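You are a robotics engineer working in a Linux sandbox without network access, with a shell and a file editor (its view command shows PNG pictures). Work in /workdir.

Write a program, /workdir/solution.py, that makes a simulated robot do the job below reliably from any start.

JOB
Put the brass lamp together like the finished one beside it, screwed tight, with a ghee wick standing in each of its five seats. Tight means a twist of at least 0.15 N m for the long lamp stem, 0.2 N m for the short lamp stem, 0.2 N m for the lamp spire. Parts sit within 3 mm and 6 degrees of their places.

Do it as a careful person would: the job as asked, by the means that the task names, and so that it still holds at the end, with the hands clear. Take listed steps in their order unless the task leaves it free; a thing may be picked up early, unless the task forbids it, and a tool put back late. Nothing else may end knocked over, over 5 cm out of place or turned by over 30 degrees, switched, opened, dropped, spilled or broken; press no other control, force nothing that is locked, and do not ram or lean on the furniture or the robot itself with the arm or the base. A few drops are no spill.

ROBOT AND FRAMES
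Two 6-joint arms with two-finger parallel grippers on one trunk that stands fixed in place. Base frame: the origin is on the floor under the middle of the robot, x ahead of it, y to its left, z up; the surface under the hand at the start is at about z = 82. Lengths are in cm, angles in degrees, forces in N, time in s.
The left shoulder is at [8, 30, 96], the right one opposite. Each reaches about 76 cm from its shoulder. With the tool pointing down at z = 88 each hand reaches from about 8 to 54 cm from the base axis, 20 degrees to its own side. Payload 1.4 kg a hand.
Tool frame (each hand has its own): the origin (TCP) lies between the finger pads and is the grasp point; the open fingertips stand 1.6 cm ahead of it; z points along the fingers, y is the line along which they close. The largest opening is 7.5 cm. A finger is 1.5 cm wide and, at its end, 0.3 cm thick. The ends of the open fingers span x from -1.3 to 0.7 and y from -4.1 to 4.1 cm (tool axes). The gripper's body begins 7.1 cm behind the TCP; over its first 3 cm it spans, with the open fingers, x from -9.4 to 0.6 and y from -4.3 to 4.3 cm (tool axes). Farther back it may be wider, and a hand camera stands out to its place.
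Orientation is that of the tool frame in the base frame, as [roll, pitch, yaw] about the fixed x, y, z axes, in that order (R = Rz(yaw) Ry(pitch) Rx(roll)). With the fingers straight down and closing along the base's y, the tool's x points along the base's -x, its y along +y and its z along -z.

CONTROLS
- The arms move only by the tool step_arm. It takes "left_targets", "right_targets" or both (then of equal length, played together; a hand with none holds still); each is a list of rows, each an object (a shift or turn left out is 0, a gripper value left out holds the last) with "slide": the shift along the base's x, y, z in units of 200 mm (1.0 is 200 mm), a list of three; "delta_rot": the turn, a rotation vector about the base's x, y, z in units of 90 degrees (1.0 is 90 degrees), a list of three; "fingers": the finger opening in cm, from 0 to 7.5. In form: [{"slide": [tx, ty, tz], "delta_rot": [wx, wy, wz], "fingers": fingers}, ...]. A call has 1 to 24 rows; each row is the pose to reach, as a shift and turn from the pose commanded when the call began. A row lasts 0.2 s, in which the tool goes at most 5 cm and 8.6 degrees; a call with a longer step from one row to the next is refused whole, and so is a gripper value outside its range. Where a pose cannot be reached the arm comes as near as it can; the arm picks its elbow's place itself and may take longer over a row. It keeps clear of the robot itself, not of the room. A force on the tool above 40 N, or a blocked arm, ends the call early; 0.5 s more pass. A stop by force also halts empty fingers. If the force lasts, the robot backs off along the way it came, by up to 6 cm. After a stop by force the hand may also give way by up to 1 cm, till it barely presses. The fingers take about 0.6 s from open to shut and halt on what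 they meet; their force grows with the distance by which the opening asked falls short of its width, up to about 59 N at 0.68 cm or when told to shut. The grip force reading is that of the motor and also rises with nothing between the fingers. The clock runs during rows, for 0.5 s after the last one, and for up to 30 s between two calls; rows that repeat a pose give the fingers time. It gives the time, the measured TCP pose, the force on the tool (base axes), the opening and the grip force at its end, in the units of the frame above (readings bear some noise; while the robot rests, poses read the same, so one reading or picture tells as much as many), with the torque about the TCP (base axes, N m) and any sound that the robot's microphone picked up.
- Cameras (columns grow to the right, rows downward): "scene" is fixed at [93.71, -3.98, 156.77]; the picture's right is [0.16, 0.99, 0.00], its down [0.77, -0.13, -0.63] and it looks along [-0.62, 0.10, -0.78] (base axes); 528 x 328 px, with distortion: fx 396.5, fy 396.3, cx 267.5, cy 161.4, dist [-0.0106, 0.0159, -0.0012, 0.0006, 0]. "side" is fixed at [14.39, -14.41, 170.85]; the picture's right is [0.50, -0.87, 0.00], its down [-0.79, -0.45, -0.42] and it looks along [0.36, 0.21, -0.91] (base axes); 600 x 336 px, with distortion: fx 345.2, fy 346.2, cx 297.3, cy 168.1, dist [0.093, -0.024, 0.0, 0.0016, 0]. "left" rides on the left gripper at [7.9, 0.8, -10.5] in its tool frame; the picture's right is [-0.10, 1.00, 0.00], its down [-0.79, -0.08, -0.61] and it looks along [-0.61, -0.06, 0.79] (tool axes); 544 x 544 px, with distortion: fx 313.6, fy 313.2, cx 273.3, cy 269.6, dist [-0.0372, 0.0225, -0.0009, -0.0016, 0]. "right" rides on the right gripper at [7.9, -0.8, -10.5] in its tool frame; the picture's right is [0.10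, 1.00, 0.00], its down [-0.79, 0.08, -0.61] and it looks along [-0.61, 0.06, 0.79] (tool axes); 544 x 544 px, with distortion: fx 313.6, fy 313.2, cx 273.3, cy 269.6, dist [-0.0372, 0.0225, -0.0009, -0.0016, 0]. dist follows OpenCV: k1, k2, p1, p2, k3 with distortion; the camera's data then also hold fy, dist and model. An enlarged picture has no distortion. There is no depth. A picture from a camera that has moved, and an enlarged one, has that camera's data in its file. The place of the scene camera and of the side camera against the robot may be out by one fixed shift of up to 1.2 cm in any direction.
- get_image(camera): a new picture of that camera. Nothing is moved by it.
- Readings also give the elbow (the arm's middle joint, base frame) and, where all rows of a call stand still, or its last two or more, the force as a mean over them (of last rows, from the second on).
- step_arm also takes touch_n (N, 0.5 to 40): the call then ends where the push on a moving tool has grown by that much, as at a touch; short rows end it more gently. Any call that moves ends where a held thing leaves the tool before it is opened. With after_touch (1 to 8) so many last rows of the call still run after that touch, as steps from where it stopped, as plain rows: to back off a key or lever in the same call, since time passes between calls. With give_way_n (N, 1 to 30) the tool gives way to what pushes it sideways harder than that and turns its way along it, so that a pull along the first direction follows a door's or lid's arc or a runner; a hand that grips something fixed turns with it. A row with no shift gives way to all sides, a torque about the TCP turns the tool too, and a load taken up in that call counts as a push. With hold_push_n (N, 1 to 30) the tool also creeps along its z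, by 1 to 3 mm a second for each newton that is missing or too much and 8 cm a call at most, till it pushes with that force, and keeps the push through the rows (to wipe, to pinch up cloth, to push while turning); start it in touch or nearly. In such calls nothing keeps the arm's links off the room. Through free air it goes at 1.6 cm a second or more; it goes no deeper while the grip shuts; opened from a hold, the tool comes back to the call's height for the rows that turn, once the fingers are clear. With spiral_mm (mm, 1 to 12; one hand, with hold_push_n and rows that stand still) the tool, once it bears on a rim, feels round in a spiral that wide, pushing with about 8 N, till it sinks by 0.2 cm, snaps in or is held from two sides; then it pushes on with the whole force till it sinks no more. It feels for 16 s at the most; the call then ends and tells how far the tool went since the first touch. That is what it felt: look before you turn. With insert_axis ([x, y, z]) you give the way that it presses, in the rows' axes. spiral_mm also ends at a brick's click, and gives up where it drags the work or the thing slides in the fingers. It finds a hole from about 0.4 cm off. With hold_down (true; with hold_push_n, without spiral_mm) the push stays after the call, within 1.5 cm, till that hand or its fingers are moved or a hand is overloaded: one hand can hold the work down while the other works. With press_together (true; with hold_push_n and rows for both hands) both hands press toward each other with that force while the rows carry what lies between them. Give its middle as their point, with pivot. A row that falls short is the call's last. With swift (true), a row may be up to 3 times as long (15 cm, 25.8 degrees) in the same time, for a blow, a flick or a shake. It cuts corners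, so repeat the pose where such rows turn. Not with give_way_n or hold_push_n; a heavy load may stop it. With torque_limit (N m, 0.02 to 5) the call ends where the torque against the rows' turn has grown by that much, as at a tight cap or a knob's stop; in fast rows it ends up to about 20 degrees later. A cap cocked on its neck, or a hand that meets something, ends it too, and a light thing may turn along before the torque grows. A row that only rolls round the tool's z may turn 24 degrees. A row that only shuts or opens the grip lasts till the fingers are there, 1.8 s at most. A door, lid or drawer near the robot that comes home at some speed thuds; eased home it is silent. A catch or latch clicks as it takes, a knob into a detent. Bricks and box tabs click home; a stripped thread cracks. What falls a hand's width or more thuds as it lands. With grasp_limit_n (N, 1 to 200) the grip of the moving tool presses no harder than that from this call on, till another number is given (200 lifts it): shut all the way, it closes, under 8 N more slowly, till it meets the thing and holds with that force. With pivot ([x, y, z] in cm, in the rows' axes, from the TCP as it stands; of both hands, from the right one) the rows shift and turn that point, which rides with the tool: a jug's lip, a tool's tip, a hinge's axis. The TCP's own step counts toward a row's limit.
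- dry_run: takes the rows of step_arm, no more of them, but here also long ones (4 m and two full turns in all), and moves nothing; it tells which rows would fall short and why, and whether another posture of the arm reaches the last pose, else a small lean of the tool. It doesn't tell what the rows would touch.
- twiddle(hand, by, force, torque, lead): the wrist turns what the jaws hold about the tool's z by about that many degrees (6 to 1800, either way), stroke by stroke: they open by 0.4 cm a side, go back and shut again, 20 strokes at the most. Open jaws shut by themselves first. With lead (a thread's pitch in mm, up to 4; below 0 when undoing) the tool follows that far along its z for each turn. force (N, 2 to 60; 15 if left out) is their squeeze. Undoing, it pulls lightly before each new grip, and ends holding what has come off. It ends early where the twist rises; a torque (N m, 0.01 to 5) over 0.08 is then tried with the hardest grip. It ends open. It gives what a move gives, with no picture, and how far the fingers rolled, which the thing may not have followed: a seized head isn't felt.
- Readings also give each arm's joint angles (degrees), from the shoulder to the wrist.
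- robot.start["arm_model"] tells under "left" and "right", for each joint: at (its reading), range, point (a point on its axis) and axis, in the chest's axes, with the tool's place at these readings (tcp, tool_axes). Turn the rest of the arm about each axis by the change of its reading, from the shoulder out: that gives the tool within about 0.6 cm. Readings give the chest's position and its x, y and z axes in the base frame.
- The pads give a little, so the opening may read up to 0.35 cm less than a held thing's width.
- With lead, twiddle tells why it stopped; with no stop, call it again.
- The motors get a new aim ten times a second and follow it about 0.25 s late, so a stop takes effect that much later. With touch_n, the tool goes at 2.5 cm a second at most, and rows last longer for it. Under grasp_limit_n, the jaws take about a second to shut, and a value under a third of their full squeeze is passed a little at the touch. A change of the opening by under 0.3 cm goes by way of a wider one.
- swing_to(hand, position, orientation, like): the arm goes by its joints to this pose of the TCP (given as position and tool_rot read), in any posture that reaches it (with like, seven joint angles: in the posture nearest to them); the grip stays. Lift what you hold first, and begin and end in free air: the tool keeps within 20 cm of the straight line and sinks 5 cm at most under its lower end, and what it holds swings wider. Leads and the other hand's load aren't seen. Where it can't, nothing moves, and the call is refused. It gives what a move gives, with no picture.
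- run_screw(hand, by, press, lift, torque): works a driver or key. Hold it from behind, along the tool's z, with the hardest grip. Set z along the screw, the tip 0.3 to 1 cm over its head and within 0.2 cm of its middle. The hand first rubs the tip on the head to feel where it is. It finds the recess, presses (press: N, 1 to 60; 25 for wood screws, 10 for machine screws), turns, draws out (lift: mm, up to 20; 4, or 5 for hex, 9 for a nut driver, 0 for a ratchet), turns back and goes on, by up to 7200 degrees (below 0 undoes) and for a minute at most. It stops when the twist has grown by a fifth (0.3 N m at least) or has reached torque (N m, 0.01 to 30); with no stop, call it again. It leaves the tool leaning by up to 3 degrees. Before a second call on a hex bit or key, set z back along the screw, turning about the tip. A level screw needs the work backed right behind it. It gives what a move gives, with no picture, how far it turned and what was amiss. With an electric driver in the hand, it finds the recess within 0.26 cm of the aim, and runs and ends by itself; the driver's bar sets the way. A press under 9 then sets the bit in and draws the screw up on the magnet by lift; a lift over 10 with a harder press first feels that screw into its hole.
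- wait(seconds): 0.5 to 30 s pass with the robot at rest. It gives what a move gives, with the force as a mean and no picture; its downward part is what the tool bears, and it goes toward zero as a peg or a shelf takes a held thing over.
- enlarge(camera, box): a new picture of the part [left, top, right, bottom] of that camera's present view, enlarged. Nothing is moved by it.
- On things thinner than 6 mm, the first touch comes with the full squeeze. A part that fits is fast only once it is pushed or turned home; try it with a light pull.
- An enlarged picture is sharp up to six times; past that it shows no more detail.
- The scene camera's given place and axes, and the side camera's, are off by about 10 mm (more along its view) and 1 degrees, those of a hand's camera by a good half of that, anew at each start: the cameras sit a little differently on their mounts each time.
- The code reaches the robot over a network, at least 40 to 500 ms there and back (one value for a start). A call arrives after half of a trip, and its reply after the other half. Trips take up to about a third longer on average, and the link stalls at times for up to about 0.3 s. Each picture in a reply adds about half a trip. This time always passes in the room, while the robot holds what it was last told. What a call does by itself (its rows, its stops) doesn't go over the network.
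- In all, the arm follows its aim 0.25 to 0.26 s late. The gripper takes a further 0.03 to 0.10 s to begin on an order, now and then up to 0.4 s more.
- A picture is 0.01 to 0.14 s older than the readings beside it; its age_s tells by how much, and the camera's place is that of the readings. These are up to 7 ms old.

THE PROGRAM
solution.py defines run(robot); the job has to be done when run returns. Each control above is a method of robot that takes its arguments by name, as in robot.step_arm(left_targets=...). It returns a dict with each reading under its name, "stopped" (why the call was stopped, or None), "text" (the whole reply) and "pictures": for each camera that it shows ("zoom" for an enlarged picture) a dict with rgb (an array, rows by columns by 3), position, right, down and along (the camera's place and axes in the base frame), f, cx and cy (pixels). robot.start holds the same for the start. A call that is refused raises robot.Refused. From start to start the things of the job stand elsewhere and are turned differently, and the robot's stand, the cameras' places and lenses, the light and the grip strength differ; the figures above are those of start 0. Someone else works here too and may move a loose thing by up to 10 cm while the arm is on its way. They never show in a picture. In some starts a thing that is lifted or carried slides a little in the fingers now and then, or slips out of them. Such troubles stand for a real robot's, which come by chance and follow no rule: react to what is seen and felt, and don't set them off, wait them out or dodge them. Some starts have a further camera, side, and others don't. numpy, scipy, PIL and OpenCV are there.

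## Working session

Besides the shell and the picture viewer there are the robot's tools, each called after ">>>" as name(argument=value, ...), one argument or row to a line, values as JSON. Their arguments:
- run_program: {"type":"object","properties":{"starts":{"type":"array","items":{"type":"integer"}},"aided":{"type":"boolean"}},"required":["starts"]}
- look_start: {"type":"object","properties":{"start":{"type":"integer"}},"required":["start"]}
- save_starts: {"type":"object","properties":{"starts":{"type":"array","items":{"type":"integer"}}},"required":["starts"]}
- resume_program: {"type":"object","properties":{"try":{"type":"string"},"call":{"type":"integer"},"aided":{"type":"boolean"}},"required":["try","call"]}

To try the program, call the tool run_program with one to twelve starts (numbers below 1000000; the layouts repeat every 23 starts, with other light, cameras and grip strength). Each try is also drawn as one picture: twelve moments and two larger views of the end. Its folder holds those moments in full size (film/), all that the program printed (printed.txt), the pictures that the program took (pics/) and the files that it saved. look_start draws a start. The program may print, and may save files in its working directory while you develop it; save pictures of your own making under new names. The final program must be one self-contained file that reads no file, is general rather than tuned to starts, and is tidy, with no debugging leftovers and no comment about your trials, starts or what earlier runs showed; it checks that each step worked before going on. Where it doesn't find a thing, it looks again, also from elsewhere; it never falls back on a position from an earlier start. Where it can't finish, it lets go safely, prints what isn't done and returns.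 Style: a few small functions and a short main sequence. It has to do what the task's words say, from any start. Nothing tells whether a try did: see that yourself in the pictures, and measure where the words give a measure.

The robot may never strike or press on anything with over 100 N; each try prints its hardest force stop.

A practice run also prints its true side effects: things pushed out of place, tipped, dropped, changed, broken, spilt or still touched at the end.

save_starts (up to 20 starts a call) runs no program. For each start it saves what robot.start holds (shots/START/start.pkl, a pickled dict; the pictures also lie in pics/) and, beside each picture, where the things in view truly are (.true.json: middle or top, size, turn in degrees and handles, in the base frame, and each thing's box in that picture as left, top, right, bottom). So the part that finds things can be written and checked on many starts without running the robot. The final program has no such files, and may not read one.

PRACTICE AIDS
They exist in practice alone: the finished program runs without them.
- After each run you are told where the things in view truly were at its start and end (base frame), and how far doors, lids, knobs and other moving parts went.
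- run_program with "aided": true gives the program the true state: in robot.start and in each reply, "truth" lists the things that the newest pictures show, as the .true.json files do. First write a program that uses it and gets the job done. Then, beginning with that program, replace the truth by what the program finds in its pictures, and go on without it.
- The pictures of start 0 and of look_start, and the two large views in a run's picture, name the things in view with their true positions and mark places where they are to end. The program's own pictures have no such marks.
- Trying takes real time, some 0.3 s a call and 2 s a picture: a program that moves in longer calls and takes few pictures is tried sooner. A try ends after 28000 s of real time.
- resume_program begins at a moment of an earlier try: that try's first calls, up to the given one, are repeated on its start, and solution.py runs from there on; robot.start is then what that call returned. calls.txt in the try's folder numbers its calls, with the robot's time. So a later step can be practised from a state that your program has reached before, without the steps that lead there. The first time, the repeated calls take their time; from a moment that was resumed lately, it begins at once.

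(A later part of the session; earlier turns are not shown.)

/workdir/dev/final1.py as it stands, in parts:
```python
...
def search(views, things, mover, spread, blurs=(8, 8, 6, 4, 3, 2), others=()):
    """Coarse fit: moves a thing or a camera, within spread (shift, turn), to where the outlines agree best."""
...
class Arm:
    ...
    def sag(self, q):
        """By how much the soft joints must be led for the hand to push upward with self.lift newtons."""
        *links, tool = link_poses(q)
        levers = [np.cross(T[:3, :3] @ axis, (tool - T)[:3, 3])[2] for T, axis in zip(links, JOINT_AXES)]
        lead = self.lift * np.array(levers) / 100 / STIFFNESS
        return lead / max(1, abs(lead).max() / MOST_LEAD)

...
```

>>> run_program(
  starts=[200,201,202,203,204,205,206,207],
  aided=false,
)

```text
start 200: the program ran to its end; ended at 2065 s after 1095 calls; force stops 0; side effects: none; picture: runs/028_start200/film.png
truly, at the start (base frame, cm): lamp foot middle [52.5, 26.8, 84.2], turned 102.0 degrees; lamp collar middle [51.3, -6.7, 83.6], turned -91.0 degrees; oil dish middle [56.4, 8.0, 84.2], turned -2.0 degrees; ghee wick middle [37.5, 7.5, 84.5], turned -18.0 degrees; ghee wick middle [35.2, 0.8, 83.6], turned -180.0 degrees; ghee wick middle [39.0, 1.6, 84.5], turned -91.0 degrees; ghee wick middle [40.3, -2.5, 84.5], turned -31.0 degrees; ghee wick middle [50.6, -12.8, 83.9], turned -16.0 degrees; long lamp stem middle [62.4, -4.1, 87.7], turned -173.0 degrees; short lamp stem middle [41.6, 30.2, 86.3], turned -175.0 degrees; lamp spire middle [36.4, 17.9, 85.5], turned 8.0 degrees; finished brass lamp middle [53.3, 47.2, 95.1], turned -62.0 degrees; onion middle [53.0, -48.0, 85.9], turned -90.0 degrees; ginger root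 middle [46.0, -54.0, 83.4], turned -10.0 degrees; garlic bulb middle [56.0, -55.0, 84.6], turned -50.0 degrees; lamp board middle [50.5, 1.3, 82.4], turned -91.0 degrees
truly, at the end (base frame, cm): lamp foot middle [52.1, 27.0, 84.2], turned 178.0 degrees; lamp collar middle [52.1, 26.9, 93.0], turned -163.0 degrees; oil dish middle [52.3, 27.6, 99.8], turned 160.0 degrees; ghee wick middle [56.8, 26.7, 100.8], turned -61.0 degrees; ghee wick middle [48.4, 24.4, 100.8], turned -106.0 degrees; ghee wick middle [48.6, 29.9, 100.8], turned -94.0 degrees; ghee wick middle [53.8, 31.4, 100.8], turned 5.0 degrees; ghee wick middle [53.5, 22.5, 100.8], turned 4.0 degrees; long lamp stem middle [52.1, 27.0, 90.1], turned -44.0 degrees; short lamp stem middle [52.1, 27.0, 98.0], turned 44.0 degrees; lamp spire middle [52.1, 27.0, 104.6], turned 142.0 degrees; finished brass lamp middle [53.3, 47.2, 95.1], turned -62.0 degrees; onion middle [53.0, -48.0, 85.9], turned -90.0 degrees; ginger root middle [46.0, -54.0, 83.4], turned -10.0 degrees; lamp board middle [50.5, 1.3, 82.4], turned -91.0 degrees
truly, parts that move: right burner knob turns from 0 (shut) to 180 (open) degrees: 0 at the start, 0 to 0 on the way, 0 at the end; right store cupboard door turns from 0 (shut) to 108 (open) degrees: 0 at the start, 0 to 0 on the way, 0 at the end; left burner knob turns from 0 (shut) to 180 (open) degrees: 0 at the start, 0 to 0 on the way, 0 at the end; lighter button slides from 0 (shut) to 14 (open) mm: -0 at the start, -0 to -0 on the way, -0 at the end; left store cupboard door turns from 0 (shut) to 108 (open) degrees: 0 at the start, 0 to 0 on the way, 0 at the end
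The long stem is tight, at a twist of 0.43 N m.
The short stem is tight, at a twist of 0.49 N m.
The spire is tight, at a twist of 0.54 N m.
Trouble: the wick is not where it was expected
Trouble: the right arm did not get there: stopped in row 8 (right hand): the held thing left the tool; the commanded pose is now the measured one
The lamp is put together and its wicks are set.

start 201: the program ran to its end; ended at 1997 s after 989 calls; force stops 0; side effects: none; picture: runs/028_start201/film.png
truly, at the start (base frame, cm): lamp foot middle [51.0, 21.4, 84.2], turned -34.0 degrees; lamp collar middle [52.5, -19.0, 83.6], turned -90.0 degrees; oil dish middle [59.6, -4.4, 84.2], turned -155.0 degrees; ghee wick middle [37.8, -3.3, 84.5], turned -17.0 degrees; ghee wick middle [35.3, -6.9, 83.1], turned -77.0 degrees; ghee wick middle [40.0, -11.0, 84.5], turned -90.0 degrees; ghee wick middle [40.0, -16.0, 84.5], turned -90.0 degrees; ghee wick middle [38.4, -29.0, 83.6], turned -15.0 degrees; long lamp stem middle [46.1, -23.0, 87.7], turned 82.0 degrees; short lamp stem middle [34.9, -16.5, 86.3], turned -39.0 degrees; lamp spire middle [45.7, 5.4, 85.5], turned 149.0 degrees; finished brass lamp middle [51.2, 41.2, 95.1], turned -70.0 degrees; lamp board middle [51.5, -11.0, 82.4], turned -90.0 degrees; onion middle [53.0, -58.0, 85.9], turned -90.0 degrees; ginger root middle [46.0, -64.0, 83.4], turned -10.0 degrees; left burner knob middle [76.6, 32.0, 87.3], turned to 0.0 degrees (shut 0.0, open 180.0)
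truly, at the end (base frame, cm): lamp foot middle [51.6, 20.8, 84.2], turned 11.0 degrees; lamp collar middle [51.7, 20.8, 93.0], turned 146.0 degrees; oil dish middle [51.7, 20.1, 99.8], turned 15.0 degrees; ghee wick middle [47.9, 23.6, 100.8], turned 11.0 degrees; ghee wick middle [52.9, 16.4, 100.8], turned 59.0 degrees; ghee wick middle [56.2, 20.6, 100.8], turned 175.0 degrees; ghee wick middle [53.3, 25.1, 100.8], turned -48.0 degrees; ghee wick middle [47.8, 18.3, 100.8], turned 93.0 degrees; long lamp stem middle [51.6, 20.8, 90.1], turned -162.0 degrees; short lamp stem middle [51.6, 20.8, 98.0], turned -159.0 degrees; lamp spire middle [51.6, 20.8, 104.6], turned -78.0 degrees; finished brass lamp middle [51.2, 41.2, 95.1], turned -70.0 degrees; lamp board middle [51.5, -11.0, 82.4], turned -90.0 degrees
truly, parts that move: left burner knob turns from 0 (shut) to 180 (open) degrees: 0 at the start, 0 to 0 on the way, 0 at the end; right burner knob turns from 0 (shut) to 180 (open) degrees: 0 at the start, 0 to 0 on the way, 0 at the end; lighter button slides from 0 (shut) to 14 (open) mm: -0 at the start, -0 to -0 on the way, -0 at the end; left store cupboard door turns from 0 (shut) to 108 (open) degrees: 0 at the start, 0 to 0 on the way, 0 at the end; right store cupboard door turns from 0 (shut) to 108 (open) degrees: 0 at the start, 0 to 0 on the way, 0 at the end
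The long stem is tight, at a twist of 0.42 N m.
Trouble: the left arm did not get there: stopped in row 11 (left hand): the held thing left the tool; the commanded pose is now the measured one
The short stem is tight, at a twist of 0.43 N m.
The spire is tight, at a twist of 0.57 N m.
The lamp is put together and its wicks are set.

start 202: the program ran to its end; ended at 1686 s after 893 calls; force stops 0; side effects: none; picture: runs/028_start202/film.png
truly, at the start (base frame, cm): lamp foot middle [54.4, 22.2, 84.2], turned 95.0 degrees; lamp collar middle [48.6, -12.9, 83.6], turned -94.0 degrees; oil dish middle [52.8, -1.4, 84.2], turned -74.0 degrees; ghee wick middle [32.3, 6.6, 83.6], turned 122.0 degrees; ghee wick middle [30.3, -3.7, 83.6], turned 21.0 degrees; ghee wick middle [36.7, -4.1, 84.5], turned -94.0 degrees; ghee wick middle [29.3, -8.3, 83.6], turned 53.0 degrees; ghee wick middle [40.8, -23.1, 83.6], turned -34.0 degrees; long lamp stem middle [54.4, -17.6, 87.7], turned -177.0 degrees; short lamp stem middle [32.9, 22.7, 86.3], turned 165.0 degrees; lamp spire middle [41.0, -14.0, 86.4], turned -158.0 degrees; finished brass lamp middle [54.1, 40.4, 95.1], turned -76.0 degrees; onion middle [48.0, -53.0, 85.9], turned -90.0 degrees; lamp board middle [48.2, -4.9, 82.4], turned -94.0 degrees; ginger root middle [41.0, -59.0, 83.4], turned -10.0 degrees; garlic bulb middle [51.0, -60.0, 84.6], turned -50.0 degrees
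truly, at the end (base frame, cm): lamp foot middle [54.8, 20.1, 84.2], turned 1.0 degrees; lamp collar middle [54.7, 20.2, 93.0], turned 27.0 degrees; oil dish middle [54.1, 19.9, 99.8], turned -61.0 degrees; ghee wick middle [59.3, 19.6, 100.8], turned 19.0 degrees; ghee wick middle [56.7, 24.3, 100.8], turned 50.0 degrees; ghee wick middle [50.8, 17.9, 100.8], turned -24.0 degrees; ghee wick middle [51.5, 23.3, 100.8], turned 69.0 degrees; ghee wick middle [55.6, 15.6, 100.8], turned 25.0 degrees; long lamp stem middle [54.8, 20.1, 90.1], turned 157.0 degrees; short lamp stem middle [54.8, 20.1, 98.0], turned -134.0 degrees; lamp spire middle [54.8, 20.1, 104.6], turned -127.0 degrees; finished brass lamp middle [54.1, 40.4, 95.1], turned -76.0 degrees; lamp board middle [48.2, -4.9, 82.4], turned -94.0 degrees; onion middle [48.0, -53.0, 85.9], turned -90.0 degrees; ginger root middle [41.0, -59.0, 83.4], turned -10.0 degrees
truly, parts that move: right burner knob turns from 0 (shut) to 180 (open) degrees: 0 at the start, 0 to 0 on the way, 0 at the end; lighter button slides from 0 (shut) to 14 (open) mm: -0 at the start, -0 to -0 on the way, -0 at the end; left store cupboard door turns from 0 (shut) to 108 (open) degrees: 0 at the start, 0 to 0 on the way, 0 at the end; left burner knob turns from 0 (shut) to 180 (open) degrees: 0 at the start, 0 to 0 on the way, 0 at the end; right store cupboard door turns from 0 (shut) to 108 (open) degrees: 0 at the start, 0 to 0 on the way, 0 at the end
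The long stem is tight, at a twist of 0.50 N m.
The short stem is tight, at a twist of 0.50 N m.
The spire is tight, at a twist of 0.46 N m.
The lamp is put together and its wicks are set.

start 203: the program ran to its end; ended at 1529 s after 886 calls; force stops 0; side effects: none; picture: runs/028_start203/film.png
truly, at the start (base frame, cm): lamp foot middle [47.4, 36.9, 84.2], turned 46.0 degrees; lamp collar middle [53.4, 3.1, 83.6], turned -93.0 degrees; oil dish middle [57.4, 14.7, 84.2], turned -73.0 degrees; ghee wick middle [35.2, 27.0, 83.6], turned 165.0 degrees; ghee wick middle [39.8, 22.0, 84.5], turned 6.0 degrees; ghee wick middle [33.8, 8.2, 83.6], turned 31.0 degrees; ghee wick middle [35.9, 2.7, 83.6], turned 2.0 degrees; ghee wick middle [41.2, -7.3, 83.6], turned -164.0 degrees; long lamp stem middle [62.4, 1.8, 87.7], turned -93.0 degrees; short lamp stem middle [43.0, 8.1, 87.2], turned 14.0 degrees; lamp spire middle [47.8, 19.5, 86.4], turned -93.0 degrees; onion middle [53.0, -38.0, 85.9], turned -90.0 degrees; ginger root middle [46.0, -44.0, 83.4], turned -10.0 degrees; garlic bulb middle [56.0, -45.0, 84.6], turned -50.0 degrees; lamp board middle [52.9, 11.2, 82.4], turned -93.0 degrees; finished brass lamp middle [56.1, 55.9, 95.1], turned -89.0 degrees
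truly, at the end (base frame, cm): lamp foot middle [48.2, 37.2, 84.2], turned 119.0 degrees; lamp collar middle [48.2, 37.2, 93.0], turned 151.0 degrees; oil dish middle [48.9, 37.3, 99.8], turned 99.0 degrees; ghee wick middle [52.8, 37.9, 100.8], turned 104.0 degrees; ghee wick middle [49.0, 41.7, 100.8], turned 18.0 degrees; ghee wick middle [44.2, 39.3, 100.8], turned 45.0 degrees; ghee wick middle [50.5, 33.1, 100.8], turned 68.0 degrees; ghee wick middle [45.0, 33.9, 100.8], turned -75.0 degrees; long lamp stem middle [48.2, 37.2, 90.1], turned 16.0 degrees; short lamp stem middle [48.2, 37.2, 98.0], turned -79.0 degrees; lamp spire middle [48.2, 37.2, 104.6], turned 64.0 degrees; onion middle [53.0, -38.0, 85.9], turned -90.0 degrees; lamp board middle [52.9, 11.2, 82.4], turned -93.0 degrees; garlic bulb middle [56.0, -45.0, 84.6], turned -50.0 degrees; finished brass lamp middle [56.1, 55.9, 95.1], turned -89.0 degrees
truly, parts that move: kitchen scale tare button slides from 0 (shut) to 2 (open) mm: -0 at the start, -0 to -0 on the way, -0 at the end; top right drawer unit drawer slides from 0 (shut) to 475 (open) mm: 0 at the start, 0 to 0 on the way, 0 at the end; right burner knob turns from 0 (shut) to 180 (open) degrees: 0 at the start, 0 to 0 on the way, 0 at the end; left burner knob turns from 0 (shut) to 180 (open) degrees: 0 at the start, 0 to 0 on the way, 0 at the end; lighter button slides from 0 (shut) to 14 (open) mm: -0 at the start, -0 to -0 on the way, -0 at the end; left store cupboard door turns from 0 (shut) to 108 (open) degrees: 0 at the start, 0 to 0 on the way, 0 at the end; right store cupboard door turns from 0 (shut) to 108 (open) degrees: 0 at the start, 0 to 0 on the way, 0 at the end
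The long stem is tight, at a twist of 0.38 N m.
The short stem is tight, at a twist of 0.38 N m.
The spire is tight, at a twist of 0.56 N m.
The lamp is put together and its wicks are set.

start 204: the program ran to its end; ended at 1419 s after 851 calls; force stops 0; side effects: none; picture: runs/028_start204/film.png
truly, at the start (base frame, cm): lamp foot middle [53.3, 29.6, 84.2], turned 20.0 degrees; lamp collar middle [47.5, -4.0, 83.6], turned -90.0 degrees; oil dish middle [50.9, 7.8, 84.2], turned -70.0 degrees; ghee wick middle [36.1, 22.9, 83.6], turned 84.0 degrees; ghee wick middle [36.8, 15.7, 84.5], turned 116.0 degrees; ghee wick middle [29.8, 1.9, 83.6], turned 87.0 degrees; ghee wick middle [35.4, 0.3, 84.5], turned -93.0 degrees; ghee wick middle [37.5, -12.5, 83.6], turned 50.0 degrees; long lamp stem middle [37.4, -6.8, 87.7], turned -149.0 degrees; short lamp stem middle [30.1, 17.2, 86.3], turned 50.0 degrees; lamp spire middle [39.1, 34.3, 85.5], turned 92.0 degrees; onion middle [48.0, -43.0, 85.9], turned -90.0 degrees; ginger root middle [41.0, -49.0, 83.4], turned -10.0 degrees; garlic bulb middle [51.0, -50.0, 84.6], turned -50.0 degrees; lamp board middle [46.5, 4.0, 82.4], turned -90.0 degrees; finished brass lamp middle [48.7, 55.6, 95.1], turned -84.0 degrees
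truly, at the end (base frame, cm): lamp foot middle [53.7, 30.1, 84.2], turned 71.0 degrees; lamp collar middle [53.7, 30.1, 93.0], turned -143.0 degrees; oil dish middle [54.3, 30.3, 99.8], turned 101.0 degrees; ghee wick middle [58.1, 31.0, 100.8], turned -49.0 degrees; ghee wick middle [54.1, 34.8, 100.8], turned 139.0 degrees; ghee wick middle [49.5, 32.0, 100.8], turned 112.0 degrees; ghee wick middle [56.1, 26.1, 100.8], turned -27.0 degrees; ghee wick middle [50.7, 26.7, 100.8], turned 127.0 degrees; long lamp stem middle [53.7, 30.1, 90.1], turned -50.0 degrees; short lamp stem middle [53.7, 30.1, 98.0], turned -81.0 degrees; lamp spire middle [53.7, 30.1, 104.6], turned -176.0 degrees; lamp board middle [46.5, 4.0, 82.4], turned -90.0 degrees; garlic bulb middle [51.0, -50.0, 84.6], turned -50.0 degrees; finished brass lamp middle [48.7, 55.6, 95.1], turned -84.0 degrees
truly, parts that move: right burner knob turns from 0 (shut) to 180 (open) degrees: 0 at the start, 0 to 0 on the way, 0 at the end; lighter button slides from 0 (shut) to 14 (open) mm: -0 at the start, -0 to -0 on the way, -0 at the end; left burner knob turns from 0 (shut) to 180 (open) degrees: 0 at the start, 0 to 0 on the way, 0 at the end; left store cupboard door turns from 0 (shut) to 108 (open) degrees: 0 at the start, 0 to 0 on the way, 0 at the end
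The long stem is tight, at a twist of 0.41 N m.
The short stem is tight, at a twist of 0.43 N m.
The spire is tight, at a twist of 0.54 N m.
The lamp is put together and its wicks are set.

start 205: the program ran to its end; ended at 1703 s after 971 calls; force stops 0; side effects: none; picture: runs/028_start205/film.png
truly, at the start (base frame, cm): lamp foot middle [40.7, 21.6, 84.2], turned 144.0 degrees; lamp collar middle [47.5, -14.0, 83.6], turned -90.0 degrees; oil dish middle [55.3, 0.3, 84.2], turned 94.0 degrees; ghee wick middle [36.8, 10.8, 83.6], turned -7.0 degrees; ghee wick middle [38.5, 2.2, 84.5], turned -12.0 degrees; ghee wick middle [35.0, -6.0, 84.5], turned -90.0 degrees; ghee wick middle [38.1, -13.6, 84.5], turned 119.0 degrees; ghee wick middle [30.6, -24.4, 83.6], turned 57.0 degrees; long lamp stem middle [59.1, -14.1, 87.7], turned 101.0 degrees; short lamp stem middle [41.0, -6.5, 87.2], turned -90.0 degrees; lamp spire middle [33.1, 4.2, 86.4], turned 75.0 degrees; finished brass lamp middle [49.5, 39.3, 95.1], turned -88.0 degrees; lamp board middle [46.5, -6.0, 82.4], turned -90.0 degrees; milk pan middle [70.0, -34.0, 86.9], turned -110.0 degrees; left burner knob middle [71.6, 37.0, 87.3], turned to 0.0 degrees (shut 0.0, open 180.0); lighter button middle [76.7, 21.8, 91.6], slid to -0.0 (shut 0.0, open 1.4)
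truly, at the end (base frame, cm): lamp foot middle [40.7, 21.0, 84.2], turned -178.0 degrees; lamp collar middle [40.7, 20.9, 93.0], turned 160.0 degrees; oil dish middle [40.2, 21.4, 99.8], turned -133.0 degrees; ghee wick middle [41.6, 16.4, 100.8], turned -11.0 degrees; ghee wick middle [37.5, 24.2, 100.8], turned -18.0 degrees; ghee wick middle [45.2, 20.3, 100.8], turned 168.0 degrees; ghee wick middle [42.8, 25.1, 100.8], turned 117.0 degrees; ghee wick middle [36.7, 18.7, 100.8], turned 158.0 degrees; long lamp stem middle [40.7, 21.0, 90.1], turned -171.0 degrees; short lamp stem middle [40.7, 21.0, 98.0], turned 102.0 degrees; lamp spire middle [40.7, 21.0, 104.6], turned -164.0 degrees; finished brass lamp middle [49.5, 39.3, 95.1], turned -88.0 degrees; lamp board middle [46.5, -6.0, 82.4], turned -90.0 degrees
truly, parts that move: left burner knob turns from 0 (shut) to 180 (open) degrees: 0 at the start, 0 to 0 on the way, 0 at the end; lighter button slides from 0 (shut) to 14 (open) mm: -0 at the start, -0 to -0 on the way, -0 at the end; right burner knob turns from 0 (shut) to 180 (open) degrees: 0 at the start, 0 to 0 on the way, 0 at the end; right store cupboard door turns from 0 (shut) to 108 (open) degrees: 0 at the start, 0 to 0 on the way, 0 at the end; left store cupboard door turns from 0 (shut) to 108 (open) degrees: 0 at the start, 0 to 0 on the way, 0 at the end
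Trouble: the long stem slipped
The long stem is tight, at a twist of 0.32 N m.
Trouble: the left arm did not get there: stopped in row 8 (left hand): the held thing left the tool; the commanded pose is now the measured one
The short stem is tight, at a twist of 0.44 N m.
The spire is tight, at a twist of 0.55 N m.
The lamp is put together and its wicks are set.

start 206: the program ran to its end; ended at 2620 s after 1299 calls; force stops 0; side effects: none; picture: runs/028_start206/film.png
truly, at the start (base frame, cm): lamp foot middle [50.7, 15.3, 84.2], turned -46.0 degrees; lamp collar middle [47.5, -19.0, 83.6], turned -90.0 degrees; oil dish middle [53.9, -3.2, 84.2], turned -174.0 degrees; ghee wick middle [35.0, -1.0, 84.5], turned -90.0 degrees; ghee wick middle [33.9, -4.8, 84.5], turned -49.0 degrees; ghee wick middle [29.6, -11.1, 82.8], turned -111.0 degrees; ghee wick middle [41.8, -17.7, 84.5], turned -63.0 degrees; ghee wick middle [50.5, -35.4, 83.6], turned -85.0 degrees; long lamp stem middle [55.8, -17.3, 87.7], turned 75.0 degrees; short lamp stem middle [28.9, 13.7, 86.3], turned -142.0 degrees; lamp spire middle [36.7, 12.4, 85.5], turned -111.0 degrees; finished brass lamp middle [45.6, 36.6, 95.1], turned -97.0 degrees; lamp board middle [46.5, -11.0, 82.4], turned -90.0 degrees; onion middle [48.0, -58.0, 85.9], turned -90.0 degrees; milk pan middle [70.0, -39.0, 86.9], turned -110.0 degrees; left burner knob middle [71.6, 32.0, 87.3], turned to 0.0 degrees (shut 0.0, open 180.0)
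truly, at the end (base frame, cm): lamp foot middle [52.0, 16.0, 84.2], turned 112.0 degrees; lamp collar middle [52.1, 16.1, 93.0], turned -102.0 degrees; oil dish middle [52.7, 15.9, 99.8], turned 81.0 degrees; ghee wick middle [48.8, 19.3, 100.8], turned -86.0 degrees; ghee wick middle [54.3, 20.1, 100.8], turned 31.0 degrees; ghee wick middle [48.0, 13.9, 100.8], turned 172.0 degrees; ghee wick middle [56.5, 15.1, 100.8], turned -150.0 degrees; ghee wick middle [52.8, 11.4, 100.8], turned -37.0 degrees; long lamp stem middle [52.0, 16.0, 90.1], turned -80.0 degrees; short lamp stem middle [52.0, 16.0, 98.0], turned -173.0 degrees; lamp spire middle [52.0, 16.0, 104.6], turned 113.0 degrees; finished brass lamp middle [45.6, 36.6, 95.1], turned -97.0 degrees; lamp board middle [46.5, -11.0, 82.4], turned -90.0 degrees; onion middle [48.0, -58.0, 85.9], turned -90.0 degrees
truly, parts that move: left burner knob turns from 0 (shut) to 180 (open) degrees: 0 at the start, 0 to 0 on the way, 0 at the end; right burner knob turns from 0 (shut) to 180 (open) degrees: 0 at the start, 0 to 0 on the way, 0 at the end; left store cupboard door turns from 0 (shut) to 108 (open) degrees: 0 at the start, 0 to 0 on the way, 0 at the end; lighter button slides from 0 (shut) to 14 (open) mm: -0 at the start, -0 to -0 on the way, -0 at the end; right pot cupboard door turns from 0 (shut) to 108 (open) degrees: 0 at the start, 0 to 0 on the way, 0 at the end; right store cupboard door turns from 0 (shut) to 108 (open) degrees: 0 at the start, 0 to 0 on the way, 0 at the end
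The long stem is tight, at a twist of 0.35 N m.
The short stem is tight, at a twist of 0.54 N m.
The spire is tight, at a twist of 0.49 N m.
Trouble: the left arm did not get there: stopped in row 10 (left hand): the held thing left the tool; the commanded pose is now the measured one
Trouble: the wick slipped
Trouble: the wick could not be gripped where it was
The lamp is put together and its wicks are set.

start 207: the program ran to its end; ended at 2207 s after 1251 calls; force stops 0; side effects: none; picture: runs/028_start207/film.png
truly, at the start (base frame, cm): lamp foot middle [54.4, 23.5, 84.2], turned 71.0 degrees; lamp collar middle [52.5, -14.0, 83.6], turned -90.0 degrees; oil dish middle [55.9, -2.2, 84.2], turned -70.0 degrees; ghee wick middle [39.0, 11.6, 83.6], turned -46.0 degrees; ghee wick middle [39.7, 1.7, 84.5], turned -69.0 degrees; ghee wick middle [42.4, -3.1, 84.5], turned 118.0 degrees; ghee wick middle [42.6, -11.3, 84.5], turned 125.0 degrees; ghee wick middle [39.0, -18.2, 84.5], turned -35.0 degrees; long lamp stem middle [60.1, -17.9, 87.7], turned 178.0 degrees; short lamp stem middle [39.0, 21.5, 86.3], turned 31.0 degrees; lamp spire middle [34.6, 1.9, 85.5], turned -158.0 degrees; finished brass lamp middle [53.3, 43.1, 95.1], turned -101.0 degrees; onion middle [53.0, -53.0, 85.9], turned -90.0 degrees; lamp board middle [51.5, -6.0, 82.4], turned -90.0 degrees; ginger root middle [46.0, -59.0, 83.4], turned -10.0 degrees; garlic bulb middle [56.0, -60.0, 84.6], turned -50.0 degrees
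truly, at the end (base frame, cm): lamp foot middle [57.6, 24.4, 84.2], turned -130.0 degrees; lamp collar middle [57.6, 24.4, 93.0], turned -124.0 degrees; oil dish middle [58.2, 24.3, 99.8], turned 88.0 degrees; ghee wick middle [59.2, 28.6, 100.8], turned -38.0 degrees; ghee wick middle [54.0, 27.0, 100.8], turned -57.0 degrees; ghee wick middle [53.9, 21.8, 100.8], turned -167.0 degrees; ghee wick middle [58.9, 19.9, 100.8], turned -171.0 degrees; ghee wick middle [62.0, 24.1, 100.8], turned -62.0 degrees; long lamp stem middle [57.6, 24.4, 90.1], turned 37.0 degrees; short lamp stem middle [57.6, 24.4, 98.0], turned -28.0 degrees; lamp spire middle [57.6, 24.4, 104.6], turned -30.0 degrees; finished brass lamp middle [53.3, 43.1, 95.1], turned -101.0 degrees; lamp board middle [51.5, -6.0, 82.4], turned -90.0 degrees; onion middle [53.0, -53.0, 85.9], turned -90.0 degrees; ginger root middle [46.0, -59.0, 83.4], turned -10.0 degrees
truly, parts that move: right burner knob turns from 0 (shut) to 180 (open) degrees: 0 at the start, 0 to 0 on the way, 0 at the end; lighter button slides from 0 (shut) to 14 (open) mm: -0 at the start, -0 to -0 on the way, -0 at the end; left burner knob turns from 0 (shut) to 180 (open) degrees: 0 at the start, 0 to 0 on the way, 0 at the end; left store cupboard door turns from 0 (shut) to 108 (open) degrees: 0 at the start, 0 to 0 on the way, 0 at the end; right store cupboard door turns from 0 (shut) to 108 (open) degrees: 0 at the start, 0 to 0 on the way, 0 at the end; right pot cupboard door turns from 0 (shut) to 108 (open) degrees: 0 at the start, 0 to 0 on the way, 0 at the end
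The long stem is tight, at a twist of 0.39 N m.
The short stem is tight, at a twist of 0.34 N m.
Trouble: the left arm did not get there: stopped in row 9 (left hand): the arm was blocked; the commanded pose is now the measured one
Trouble: the left arm did not get there: stopped in row 8 (left hand): the arm was blocked; the commanded pose is now the measured one
The spire is tight, at a twist of 0.55 N m.
Trouble: the fingers did not close on the wick
The lamp is put together and its wicks are set.
```

```bash
cd /workdir/runs/028_start207; ls; ls pics | wc -l; head -5 calls.txt | cut -c1-300; grep -n -i "block" calls.txt | cut -c1-400
```

```text
calls.txt
film
film.png
pics
printed.txt
solution.py
720
1 0.2 s enlarge
2 0.6 s enlarge
3 1.0 s enlarge
4 1.4 s enlarge
5 1.8 s enlarge
```

View /workdir/runs/028_start207/film.png

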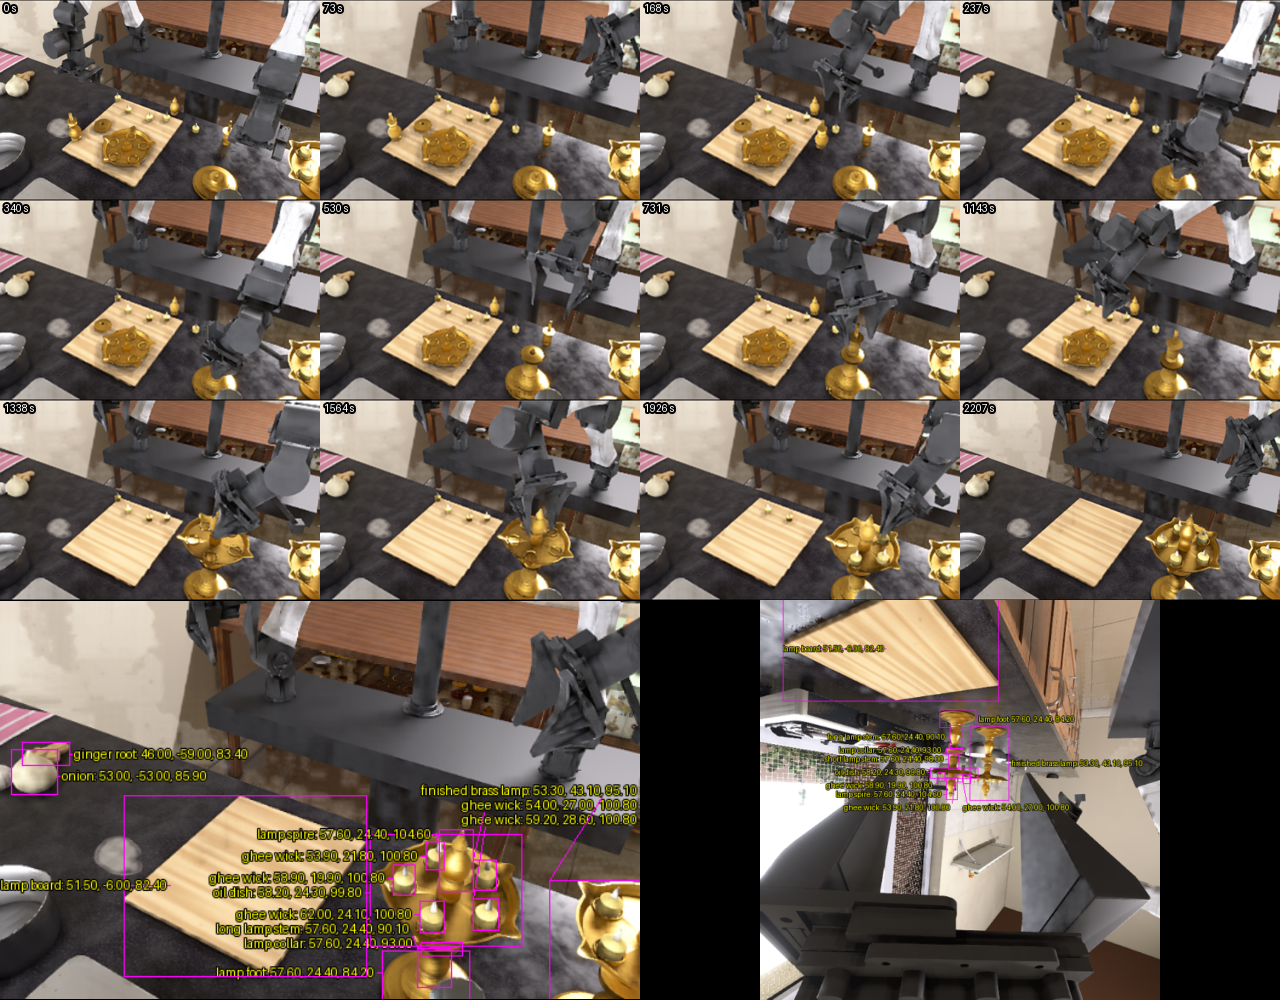

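```bash
cd /workdir/runs/028_start207; awk '$2>700 && $2<1230 {printf "%s:%d:%s ", $1,$2,substr($4,1,1)}' calls.txt; echo; ls pics | sed -n '200,206p'; cat pics/$(ls pics | grep json | sed -n 100p); ls film
```

```text
370:700:s 371:701:s 372:703:s 373:708:s 374:709:s 375:711:s 376:714:s 377:715:g 378:717:s 379:718:s 380:720:s 381:725:s 382:726:s 383:727:s 384:731:s 385:731:g 386:734:s 387:735:s 388:737:s 389:742:s 390:743:s 391:744:s 392:748:s 393:748:g 394:751:s 395:752:s 396:753:s 397:758:s 398:759:s 399:761:s 400:764:s 401:765:g 402:767:s 403:768:s 404:770:s 405:775:s 406:776:s 407:777:s 408:781:s 409:781:g 410:784:s 411:785:s 412:786:s 413:791:s 414:793:s 415:794:s 416:798:s 417:798:g 418:800:s 419:801:s 420:803:s 421:808:s 422:809:s 423:810:s 424:814:s 425:814:g 426:817:s 427:818:s 428:820:s 429:825:s 430:826:s 431:827:s 432:830:s 433:830:g 434:832:s 435:834:s 436:837:s 437:839:s 438:840:s 439:842:s 440:842:g 441:844:s 442:845:s 443:847:s 444:850:s 445:851:s 446:852:s 447:854:s 448:854:g 449:856:s 450:858:s 451:861:s 452:862:s 453:863:s 454:865:s 455:865:g 456:868:s 457:870:s 458:873:s 459:874:s 460:875:s 461:876:s 462:878:s 463:879:g 464:879:e 465:879:e 466:887:s 467:887:g 468:889:s 469:889:g 470:891:s 471:892:g 472:893:s 473:894:s 474:895:s 475:897:s 476:900:s 477:902:s 478:904:s 479:905:s 480:906:s 481:909:s 482:914:s 483:915:s 484:915:e 485:915:e 486:916:e 487:916:e 488:917:e 489:917:e 490:917:e 491:918:e 492:918:e 493:924:s 494:925:s 495:929:s 496:929:g 497:932:s 498:933:g 499:938:s 500:938:g 501:941:s 502:942:g 503:946:s 504:946:g 505:949:s 506:950:s 507:954:s 508:954:g 509:958:s 510:958:g 511:963:s 512:963:g 513:966:s 514:967:g 515:971:s 516:971:g 517:975:s 518:976:s 519:1010:s 520:1010:g 521:1013:s 522:1013:g 523:1015:s 524:1015:g 525:1016:s 526:1017:s 527:1018:s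 528:1019:s 529:1020:s 530:1021:s 531:1022:s 532:1023:s 533:1024:s 534:1025:s 535:1026:s 536:1027:s 537:1028:s 538:1030:s 539:1033:s 540:1034:s 541:1037:s 542:1038:s 543:1039:s 544:1042:s 545:1047:s 546:1048:s 547:1048:e 548:1048:e 549:1049:e 550:1049:e 551:1049:e 552:1050:e 553:1050:e 554:1051:e 555:1051:e 556:1057:s 557:1058:s 558:1061:s 559:1061:g 560:1065:s 561:1065:g 562:1070:s 563:1071:g 564:1074:s 565:1075:g 566:1079:s 567:1079:g 568:1082:s 569:1083:s 570:1087:s 571:1087:g 572:1090:s 573:1091:g 574:1095:s 575:1096:g 576:1099:s 577:1100:g 578:1104:s 579:1104:g 580:1107:s 581:1108:s 582:1143:s 583:1143:g 584:1145:s 585:1145:g 586:1147:s 587:1147:g 588:1149:s 589:1150:s 590:1151:s 591:1152:s 592:1154:s 593:1156:s 594:1161:s 595:1162:g 596:1162:e 597:1162:e 598:1166:s 599:1168:s 600:1168:s 601:1169:s 602:1170:s 603:1171:s 604:1172:g 605:1172:e 606:1172:e 607:1177:s 608:1177:g 609:1177:e 610:1178:e 611:1182:s 612:1182:g 613:1183:e 614:1183:e 615:1187:s 616:1188:s 617:1190:s 618:1190:g 619:1191:e 620:1191:e 621:1197:s 622:1197:g 623:1199:s 624:1200:g 625:1202:s 626:1202:g 627:1204:s 628:1205:s 629:1206:s 630:1208:s 631:1209:s 632:1214:s 633:1214:g 634:1215:e 635:1215:e 636:1219:s 637:1220:s 638:1221:s 639:1222:s 640:1222:g 641:1223:e 642:1223:e 643:1228:s 644:1228:g 645:1228:e 646:1229:e 
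1162_left.png
1163_zoom.json
1163_zoom.png
1164_zoom.json
1164_zoom.png
1167_left.json
1167_left.png
{"position": [42.87, 34.88, 106.02], "right": [0.5658, 0.8179, 0.1046], "down": [-0.0121, -0.1186, 0.9929], "along": [0.8245, -0.563, -0.0572], "f": 313.6, "cx": 273.3, "cy": 269.6, "fy": 313.2, "dist": [-0.0372, 0.0225, -0.0009, -0.0016, 0], "model": "radial", "age_s": 0.032}00_0s.png
01_73s.png
02_168s.png
03_237s.png
04_340s.png
05_530s.png
06_731s.png
07_1143s.png
08_1338s.png
09_1564s.png
10_1926s.png
11_2207s.png
```

```bash
cd /workdir/runs/028_start207; python3 - <<'E'
import cv2,numpy as np
ims=[cv2.imread(f'pics/{n}_left.png') for n in (471,524,587)]
cv2.imwrite('/workdir/pics/b207.png',np.hstack(ims))
E
cat > /workdir/solution.py <<'E'
def run(robot):
    print(robot.start["text"])
    print([(t["name"], t["centre"], t["tilt"]) for t in robot.get_image(camera="scene")["truth"]])
    robot.get_image(camera="left")
E
```

```text
[ WARN:0@0.012] global loadsave.cpp:275 findDecoder imread_('pics/471_left.png'): can't open/read file: check file path/integrity
[ WARN:0@0.012] global loadsave.cpp:275 findDecoder imread_('pics/524_left.png'): can't open/read file: check file path/integrity
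[ WARN:0@0.012] global loadsave.cpp:275 findDecoder imread_('pics/587_left.png'): can't open/read file: check file path/integrity
Traceback (most recent call last):
  File "<stdin>", line 3, in <module>
cv2.error: OpenCV(4.12.0) :-1: error: (-5:Bad argument) in function 'imwrite'
> Overload resolution failed:
>  - img data type = object is not supported
>  - Expected Ptr<cv::UMat> for argument 'img'
```

View /workdir/pics/b207.png

```text
The path /workdir/pics/b207.png does not exist. Please provide a valid path.
```

>>> resume_program(
  try="028_start207",
  call=476,
  aided=true,
)

```text
start 207: the program crashed; ended at 901 s after 1 calls; force stops 0; side effects: nl dish is still touched; nl dish does not stay where it was left; picture: runs/029_start207/film.png
truly, at the start (base frame, cm): lamp foot middle [54.4, 23.5, 84.2], turned 71.0 degrees; lamp collar middle [52.5, -14.0, 83.6], turned -90.0 degrees; oil dish middle [55.9, -2.2, 84.2], turned -70.0 degrees; ghee wick middle [39.0, 11.6, 83.6], turned -46.0 degrees; ghee wick middle [39.7, 1.7, 84.5], turned -69.0 degrees; ghee wick middle [42.4, -3.1, 84.5], turned 118.0 degrees; ghee wick middle [42.6, -11.3, 84.5], turned 125.0 degrees; ghee wick middle [39.0, -18.2, 84.5], turned -35.0 degrees; long lamp stem middle [60.1, -17.9, 87.7], turned 178.0 degrees; short lamp stem middle [39.0, 21.5, 86.3], turned 31.0 degrees; lamp spire middle [34.6, 1.9, 85.5], turned -158.0 degrees; finished brass lamp middle [53.3, 43.1, 95.1], turned -101.0 degrees; onion middle [53.0, -53.0, 85.9], turned -90.0 degrees; lamp board middle [51.5, -6.0, 82.4], turned -90.0 degrees; ginger root middle [46.0, -59.0, 83.4], turned -10.0 degrees; garlic bulb middle [56.0, -60.0, 84.6], turned -50.0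 degrees
truly, at the end (base frame, cm): lamp foot middle [56.8, 22.1, 84.2], turned 92.0 degrees; lamp collar middle [56.7, 22.1, 93.0], turned 98.0 degrees; oil dish middle [54.8, -1.5, 85.0], turned -70.0 degrees; ghee wick middle [39.0, 11.6, 83.6], turned -46.0 degrees; ghee wick middle [39.7, 1.7, 84.5], turned -69.0 degrees; ghee wick middle [42.4, -3.1, 84.5], turned 118.0 degrees; ghee wick middle [42.6, -11.3, 84.5], turned 125.0 degrees; ghee wick middle [39.0, -18.2, 84.5], turned -35.0 degrees; long lamp stem middle [56.8, 22.1, 90.1], turned -101.0 degrees; short lamp stem middle [56.8, 22.1, 98.0], turned -161.0 degrees; lamp spire middle [34.6, 1.9, 85.5], turned -158.0 degrees; lamp board middle [51.5, -6.0, 82.4], turned -90.0 degrees; right burner knob middle [76.6, 5.9, 87.3], turned to 0.0 degrees (shut 0.0, open 180.0); lighter button middle [81.7, 21.8, 91.6], slid to -0.0 (shut 0.0, open 1.4); milk pan middle [75.0, -34.0, 86.9], turned -110.0 degrees; right pan support middle [94.3, 2.9, 91.9], turned -90.0 degrees
truly, parts that move: right burner knob turns from 0 (shut) to 180 (open) degrees: 0 at the start, 0 to 0 on the way, 0 at the end; lighter button slides from 0 (shut) to 14 (open) mm: -0 at the start, -0 to -0 on the way, -0 at the end; left burner knob turns from 0 (shut) to 180 (open) degrees: 0 at the start, 0 to 0 on the way, 0 at the end; left store cupboard door turns from 0 (shut) to 108 (open) degrees: 0 at the start, 0 to 0 on the way, 0 at the end; right store cupboard door turns from 0 (shut) to 108 (open) degrees: 0 at the start, 0 to 0 on the way, 0 at the end; right pot cupboard door turns from 0 (shut) to 108 (open) degrees: 0 at the start, 0 to 0 on the way, 0 at the end
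time: 900.7
left_position: [54.9, -2.34, 88.15]
left_tool_rot: [-179.4, 46.0, 147.2]
left_contact_force: [0.2, -0.3, -2.6]
left_moment: [-0.12, -0.14, 0.01]
left_width: 2.41
left_grasp_force: 59.6
left_joint angles: [33.4, 43.5, 0.0, 76.7, 13.8, 89.9, 0.5]
left_elbow: [22.72, 19.15, 115.28]
right_position: [25.91, -26.23, 104.11]
right_tool_rot: [173.2, 55.1, -129.5]
right_contact_force: [-0.1, -0.5, 0.7]
right_moment: [-0.01, 0.01, 0.01]
right_width: 7.49
right_grasp_force: 0.1
right_joint angles: [-22.6, -28.6, 0.0, 120.4, 75.9, 35.6, -70.2]
right_elbow: [-3.58, -25.99, 119.0]
left joints allow a turn about the tool's z of: [120.0, -120.0]
chest position: [0.0, -0.0, 96.0]
chest axes: [[1.0, 0.0, -0.0001], [0.0, 1.0, 0.0], [0.0001, 0.0, 1.0]]
stops so far: 1
stopped in row 9 (left hand): the arm was blocked; the commanded pose is now the measured one
Traceback (most recent call last):
  File "solution.py", line 3, in run
    print([(t["name"], t["centre"], t["tilt"]) for t in robot.get_image(camera="scene")["truth"]])
                                    ~^^^^^^^^
KeyError: 'tilt'
```

```bash
cd /workdir/dev && cp final1.py /workdir/solution.py; cd /workdir/runs; grep -l "blocked" */printed.txt */log.txt 2>/dev/null | tr '\n' ' '; echo; for f in 02[0-7]*/log.txt; do grep -H -A1 -- "-> pick_up w2\.[34]" $f | python3 -c "
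import sys,re
L=sys.stdin.read().split('\n')
for a,b in zip(L,L[1:]):
    if 'pick_up w2' in a:
        t=re.search(r'trim\[.*?\]',b)
        print(a.split('/')[0], re.search(r'short.*?\] sag.*?\]',a).group(0), t and t.group(0))
"; done
```

```text
008_start14/printed.txt 012_start14/printed.txt 020_start55/printed.txt 028_start207/printed.txt 029_start207/printed.txt 020_start55/log.txt 
020_start52 short[-0.02 -1.29  0.74  0.41  0.04 -0.13] sag[-0.   -2.9  -1.85 -4.93 -0.04  0.01] None
020_start55 short[-0.04 -1.4  -0.33 -0.19  0.13  0.11] sag[-0.   -2.56 -1.66 -3.7  -0.51 -0.08] None
020_start63 short[-0.26 -0.93  0.72  0.5   0.05 -0.02] sag[-0.   -2.88 -1.83 -4.77 -0.8  -0.09] None
020_start81 short[ 0.18 -1.42  0.51  0.59 -0.25 -0.11] sag[-0.   -2.62 -1.71 -4.01  0.01 -0.  ] None
020_start82 short[ 0.03 -0.5  -0.91  1.53 -0.01 -0.02] sag[-0.   -2.38 -1.65 -3.84  0.02  0.03] None
020_start91 short[ 0.1  -1.44  0.39  0.79 -0.08  0.08] sag[-0.   -2.66 -1.73 -4.1  -0.14 -0.03] None
021_start100 short[-0.02 -1.47  1.24  0.31  0.04  0.1 ] sag[-0.   -2.82 -1.76 -4.24 -0.06 -0.07] None
021_start103 short[-0.27 -0.46 -1.34  1.82 -0.   -0.09] sag[-0.   -2.83 -1.84 -4.92 -0.2   0.06] None
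021_start106 short[ 0.05 -0.87 -0.38  0.75 -0.05  0.01] sag[-0.   -2.9  -1.8  -4.57  0.8   0.02] None
021_start107 short[ 0.11 -1.42  0.47  0.62  0.18  0.02] sag[-0.   -2.58 -1.74 -4.31 -0.12 -0.06] None
021_start110 short[-0.12 -0.86 -0.29  1.04 -0.18 -0.07] sag[-0.   -2.56 -1.76 -4.53  0.01 -0.02] None
021_start92 short[-0.12 -1.33  0.17  1.4  -0.14 -0.02] sag[-0.   -2.72 -1.79 -4.51 -0.03 -0.01] None
023_start49 short[-0.06 -0.74 -0.23  0.93  0.09 -0.04] sag[-0.   -2.65 -1.71 -3.97 -0.1  -0.05] None
023_start49 short[-0.18 -0.87 -0.26  0.87  0.05  0.  ] sag[-0.   -2.64 -1.71 -3.92 -0.09 -0.05] None
023_start49 short[-0.01 -0.7  -0.47  1.14  0.06  0.03] sag[-0.   -2.63 -1.71 -3.93 -0.09 -0.05] None
023_start49 short[-0.2  -0.56 -0.84  1.39  0.23 -0.01] sag[-0.   -2.64 -1.71 -3.95 -0.1  -0.06] None
023_start49 short[-0.09 -0.56 -0.74  1.19  0.2   0.06] sag[-0.   -2.64 -1.71 -3.92 -0.1  -0.05] None
023_start49 short[-0.09 -0.71 -0.85  1.51  0.12 -0.03] sag[-0.   -2.65 -1.71 -3.96 -0.09 -0.05] None
023_start49 short[-0.   -0.81 -0.63  1.08  0.03  0.04] sag[-0.   -2.64 -1.7  -3.91 -0.07 -0.05] None
023_start49 short[-0.06 -0.87  0.29  0.64 -0.02  0.03] sag[-0.   -2.65 -1.71 -3.96 -0.08 -0.05] None
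023_start49 short[-0.06 -0.56 -0.87  1.09  0.19 -0.05] sag[-0.   -2.64 -1.71 -3.92 -0.1  -0.05] None
023_start49 short[ 0.01 -0.81 -0.17  0.93  0.07  0.04] sag[-0.   -2.64 -1.71 -3.95 -0.1  -0.05] None
023_start49 short[ 0.04 -0.42 -0.88  0.77  0.01 -0.02] sag[-0.   -0.46 -0.36 -0.27  0.25 -0.02] None
023_start51 short[-0.01 -0.91 -0.47  1.73  0.04 -0.45] sag[-0.   -2.58 -1.78 -4.78 -0.67  0.06] None
023_start56 short[-0.03 -0.59 -0.49  0.88  0.01 -0.02] sag[-0.   -2.4  -1.74 -4.75  0.05  0.01] None
023_start65 short[-0.04 -0.92 -0.24  0.97 -0.07 -0.05] sag[-0.   -2.44 -1.64 -3.57  0.77  0.04] None
023_start92 short[-0.12 -1.34 -0.07  1.65 -0.11 -0.14] sag[-0.   -2.72 -1.78 -4.48 -0.04 -0.02] None
023_start93 short[-0.09 -0.82 -0.39  0.47  0.2   0.03] sag[-0.   -2.16 -1.54 -3.26 -0.18 -0.05] None
023_start94 short[-0.04 -0.56 -0.79  0.91  0.28  0.16] sag[-0.   -2.58 -1.63 -3.35 -0.43 -0.08] None
025_start105 short[-0.09 -0.42 -0.89  1.6  -0.11  0.04] sag[-0.   -2.38 -1.65 -3.85  0.01  0.02] None
025_start109 short[-0.02 -0.67 -0.31  1.37 -0.33 -0.1 ] sag[-0.   -2.89 -1.89 -5.24 -0.8  -0.09] None
025_start114 short[ 0.01 -0.91 -0.91  1.85  0.02 -0.09] sag[-0.   -2.65 -1.79 -4.65 -0.14 -0.04] None
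025_start51 short[ 0.03 -0.66 -0.55  1.51 -0.19 -0.1 ] sag[-0.   -2.57 -1.76 -4.52  0.08  0.02] None
025_start66 short[ 0.02 -0.41 -0.61  1.   -0.1   0.04] sag[-0.   -2.26 -1.62 -3.81 -0.67  0.01] None
025_start93 short[ 0.05 -0.63 -0.6   0.37 -0.08  0.26] sag[-0.   -2.15 -1.54 -3.22 -0.15 -0.04] None
027_start119 short[ 0.   -0.6  -0.94  1.8  -0.06 -0.  ] sag[-0.   -2.51 -1.71 -4.15 -0.5  -0.04] None
027_start121 short[ 0.13 -1.15  0.72  0.18  0.   -0.04] sag[-0.   -2.89 -1.91 -5.43 -0.04  0.01] None
027_start122 short[ 0.05 -0.86 -0.88  1.58  0.17  0.03] sag[-0.   -2.68 -1.81 -4.87 -0.26 -0.07] None
027_start123 short[-0.31 -1.28  0.67  0.28  0.06  0.08] sag[-0.   -2.83 -1.85 -5.06 -0.45 -0.08] None
027_start127 short[-0.02 -1.11  0.22  0.6   0.08 -0.12] sag[-0.   -2.62 -1.72 -4.04  0.05  0.  ] None
027_start129 short[ 0.16 -1.28 -0.37  0.34 -0.04  0.31] sag[-0.   -2.9  -1.8  -4.58  0.82  0.02] None
027_start130 short[ 0.22 -0.89  0.09  0.53 -0.35  0.02] sag[-0.   -2.57 -1.78 -4.79 -0.1  -0.06] None
```

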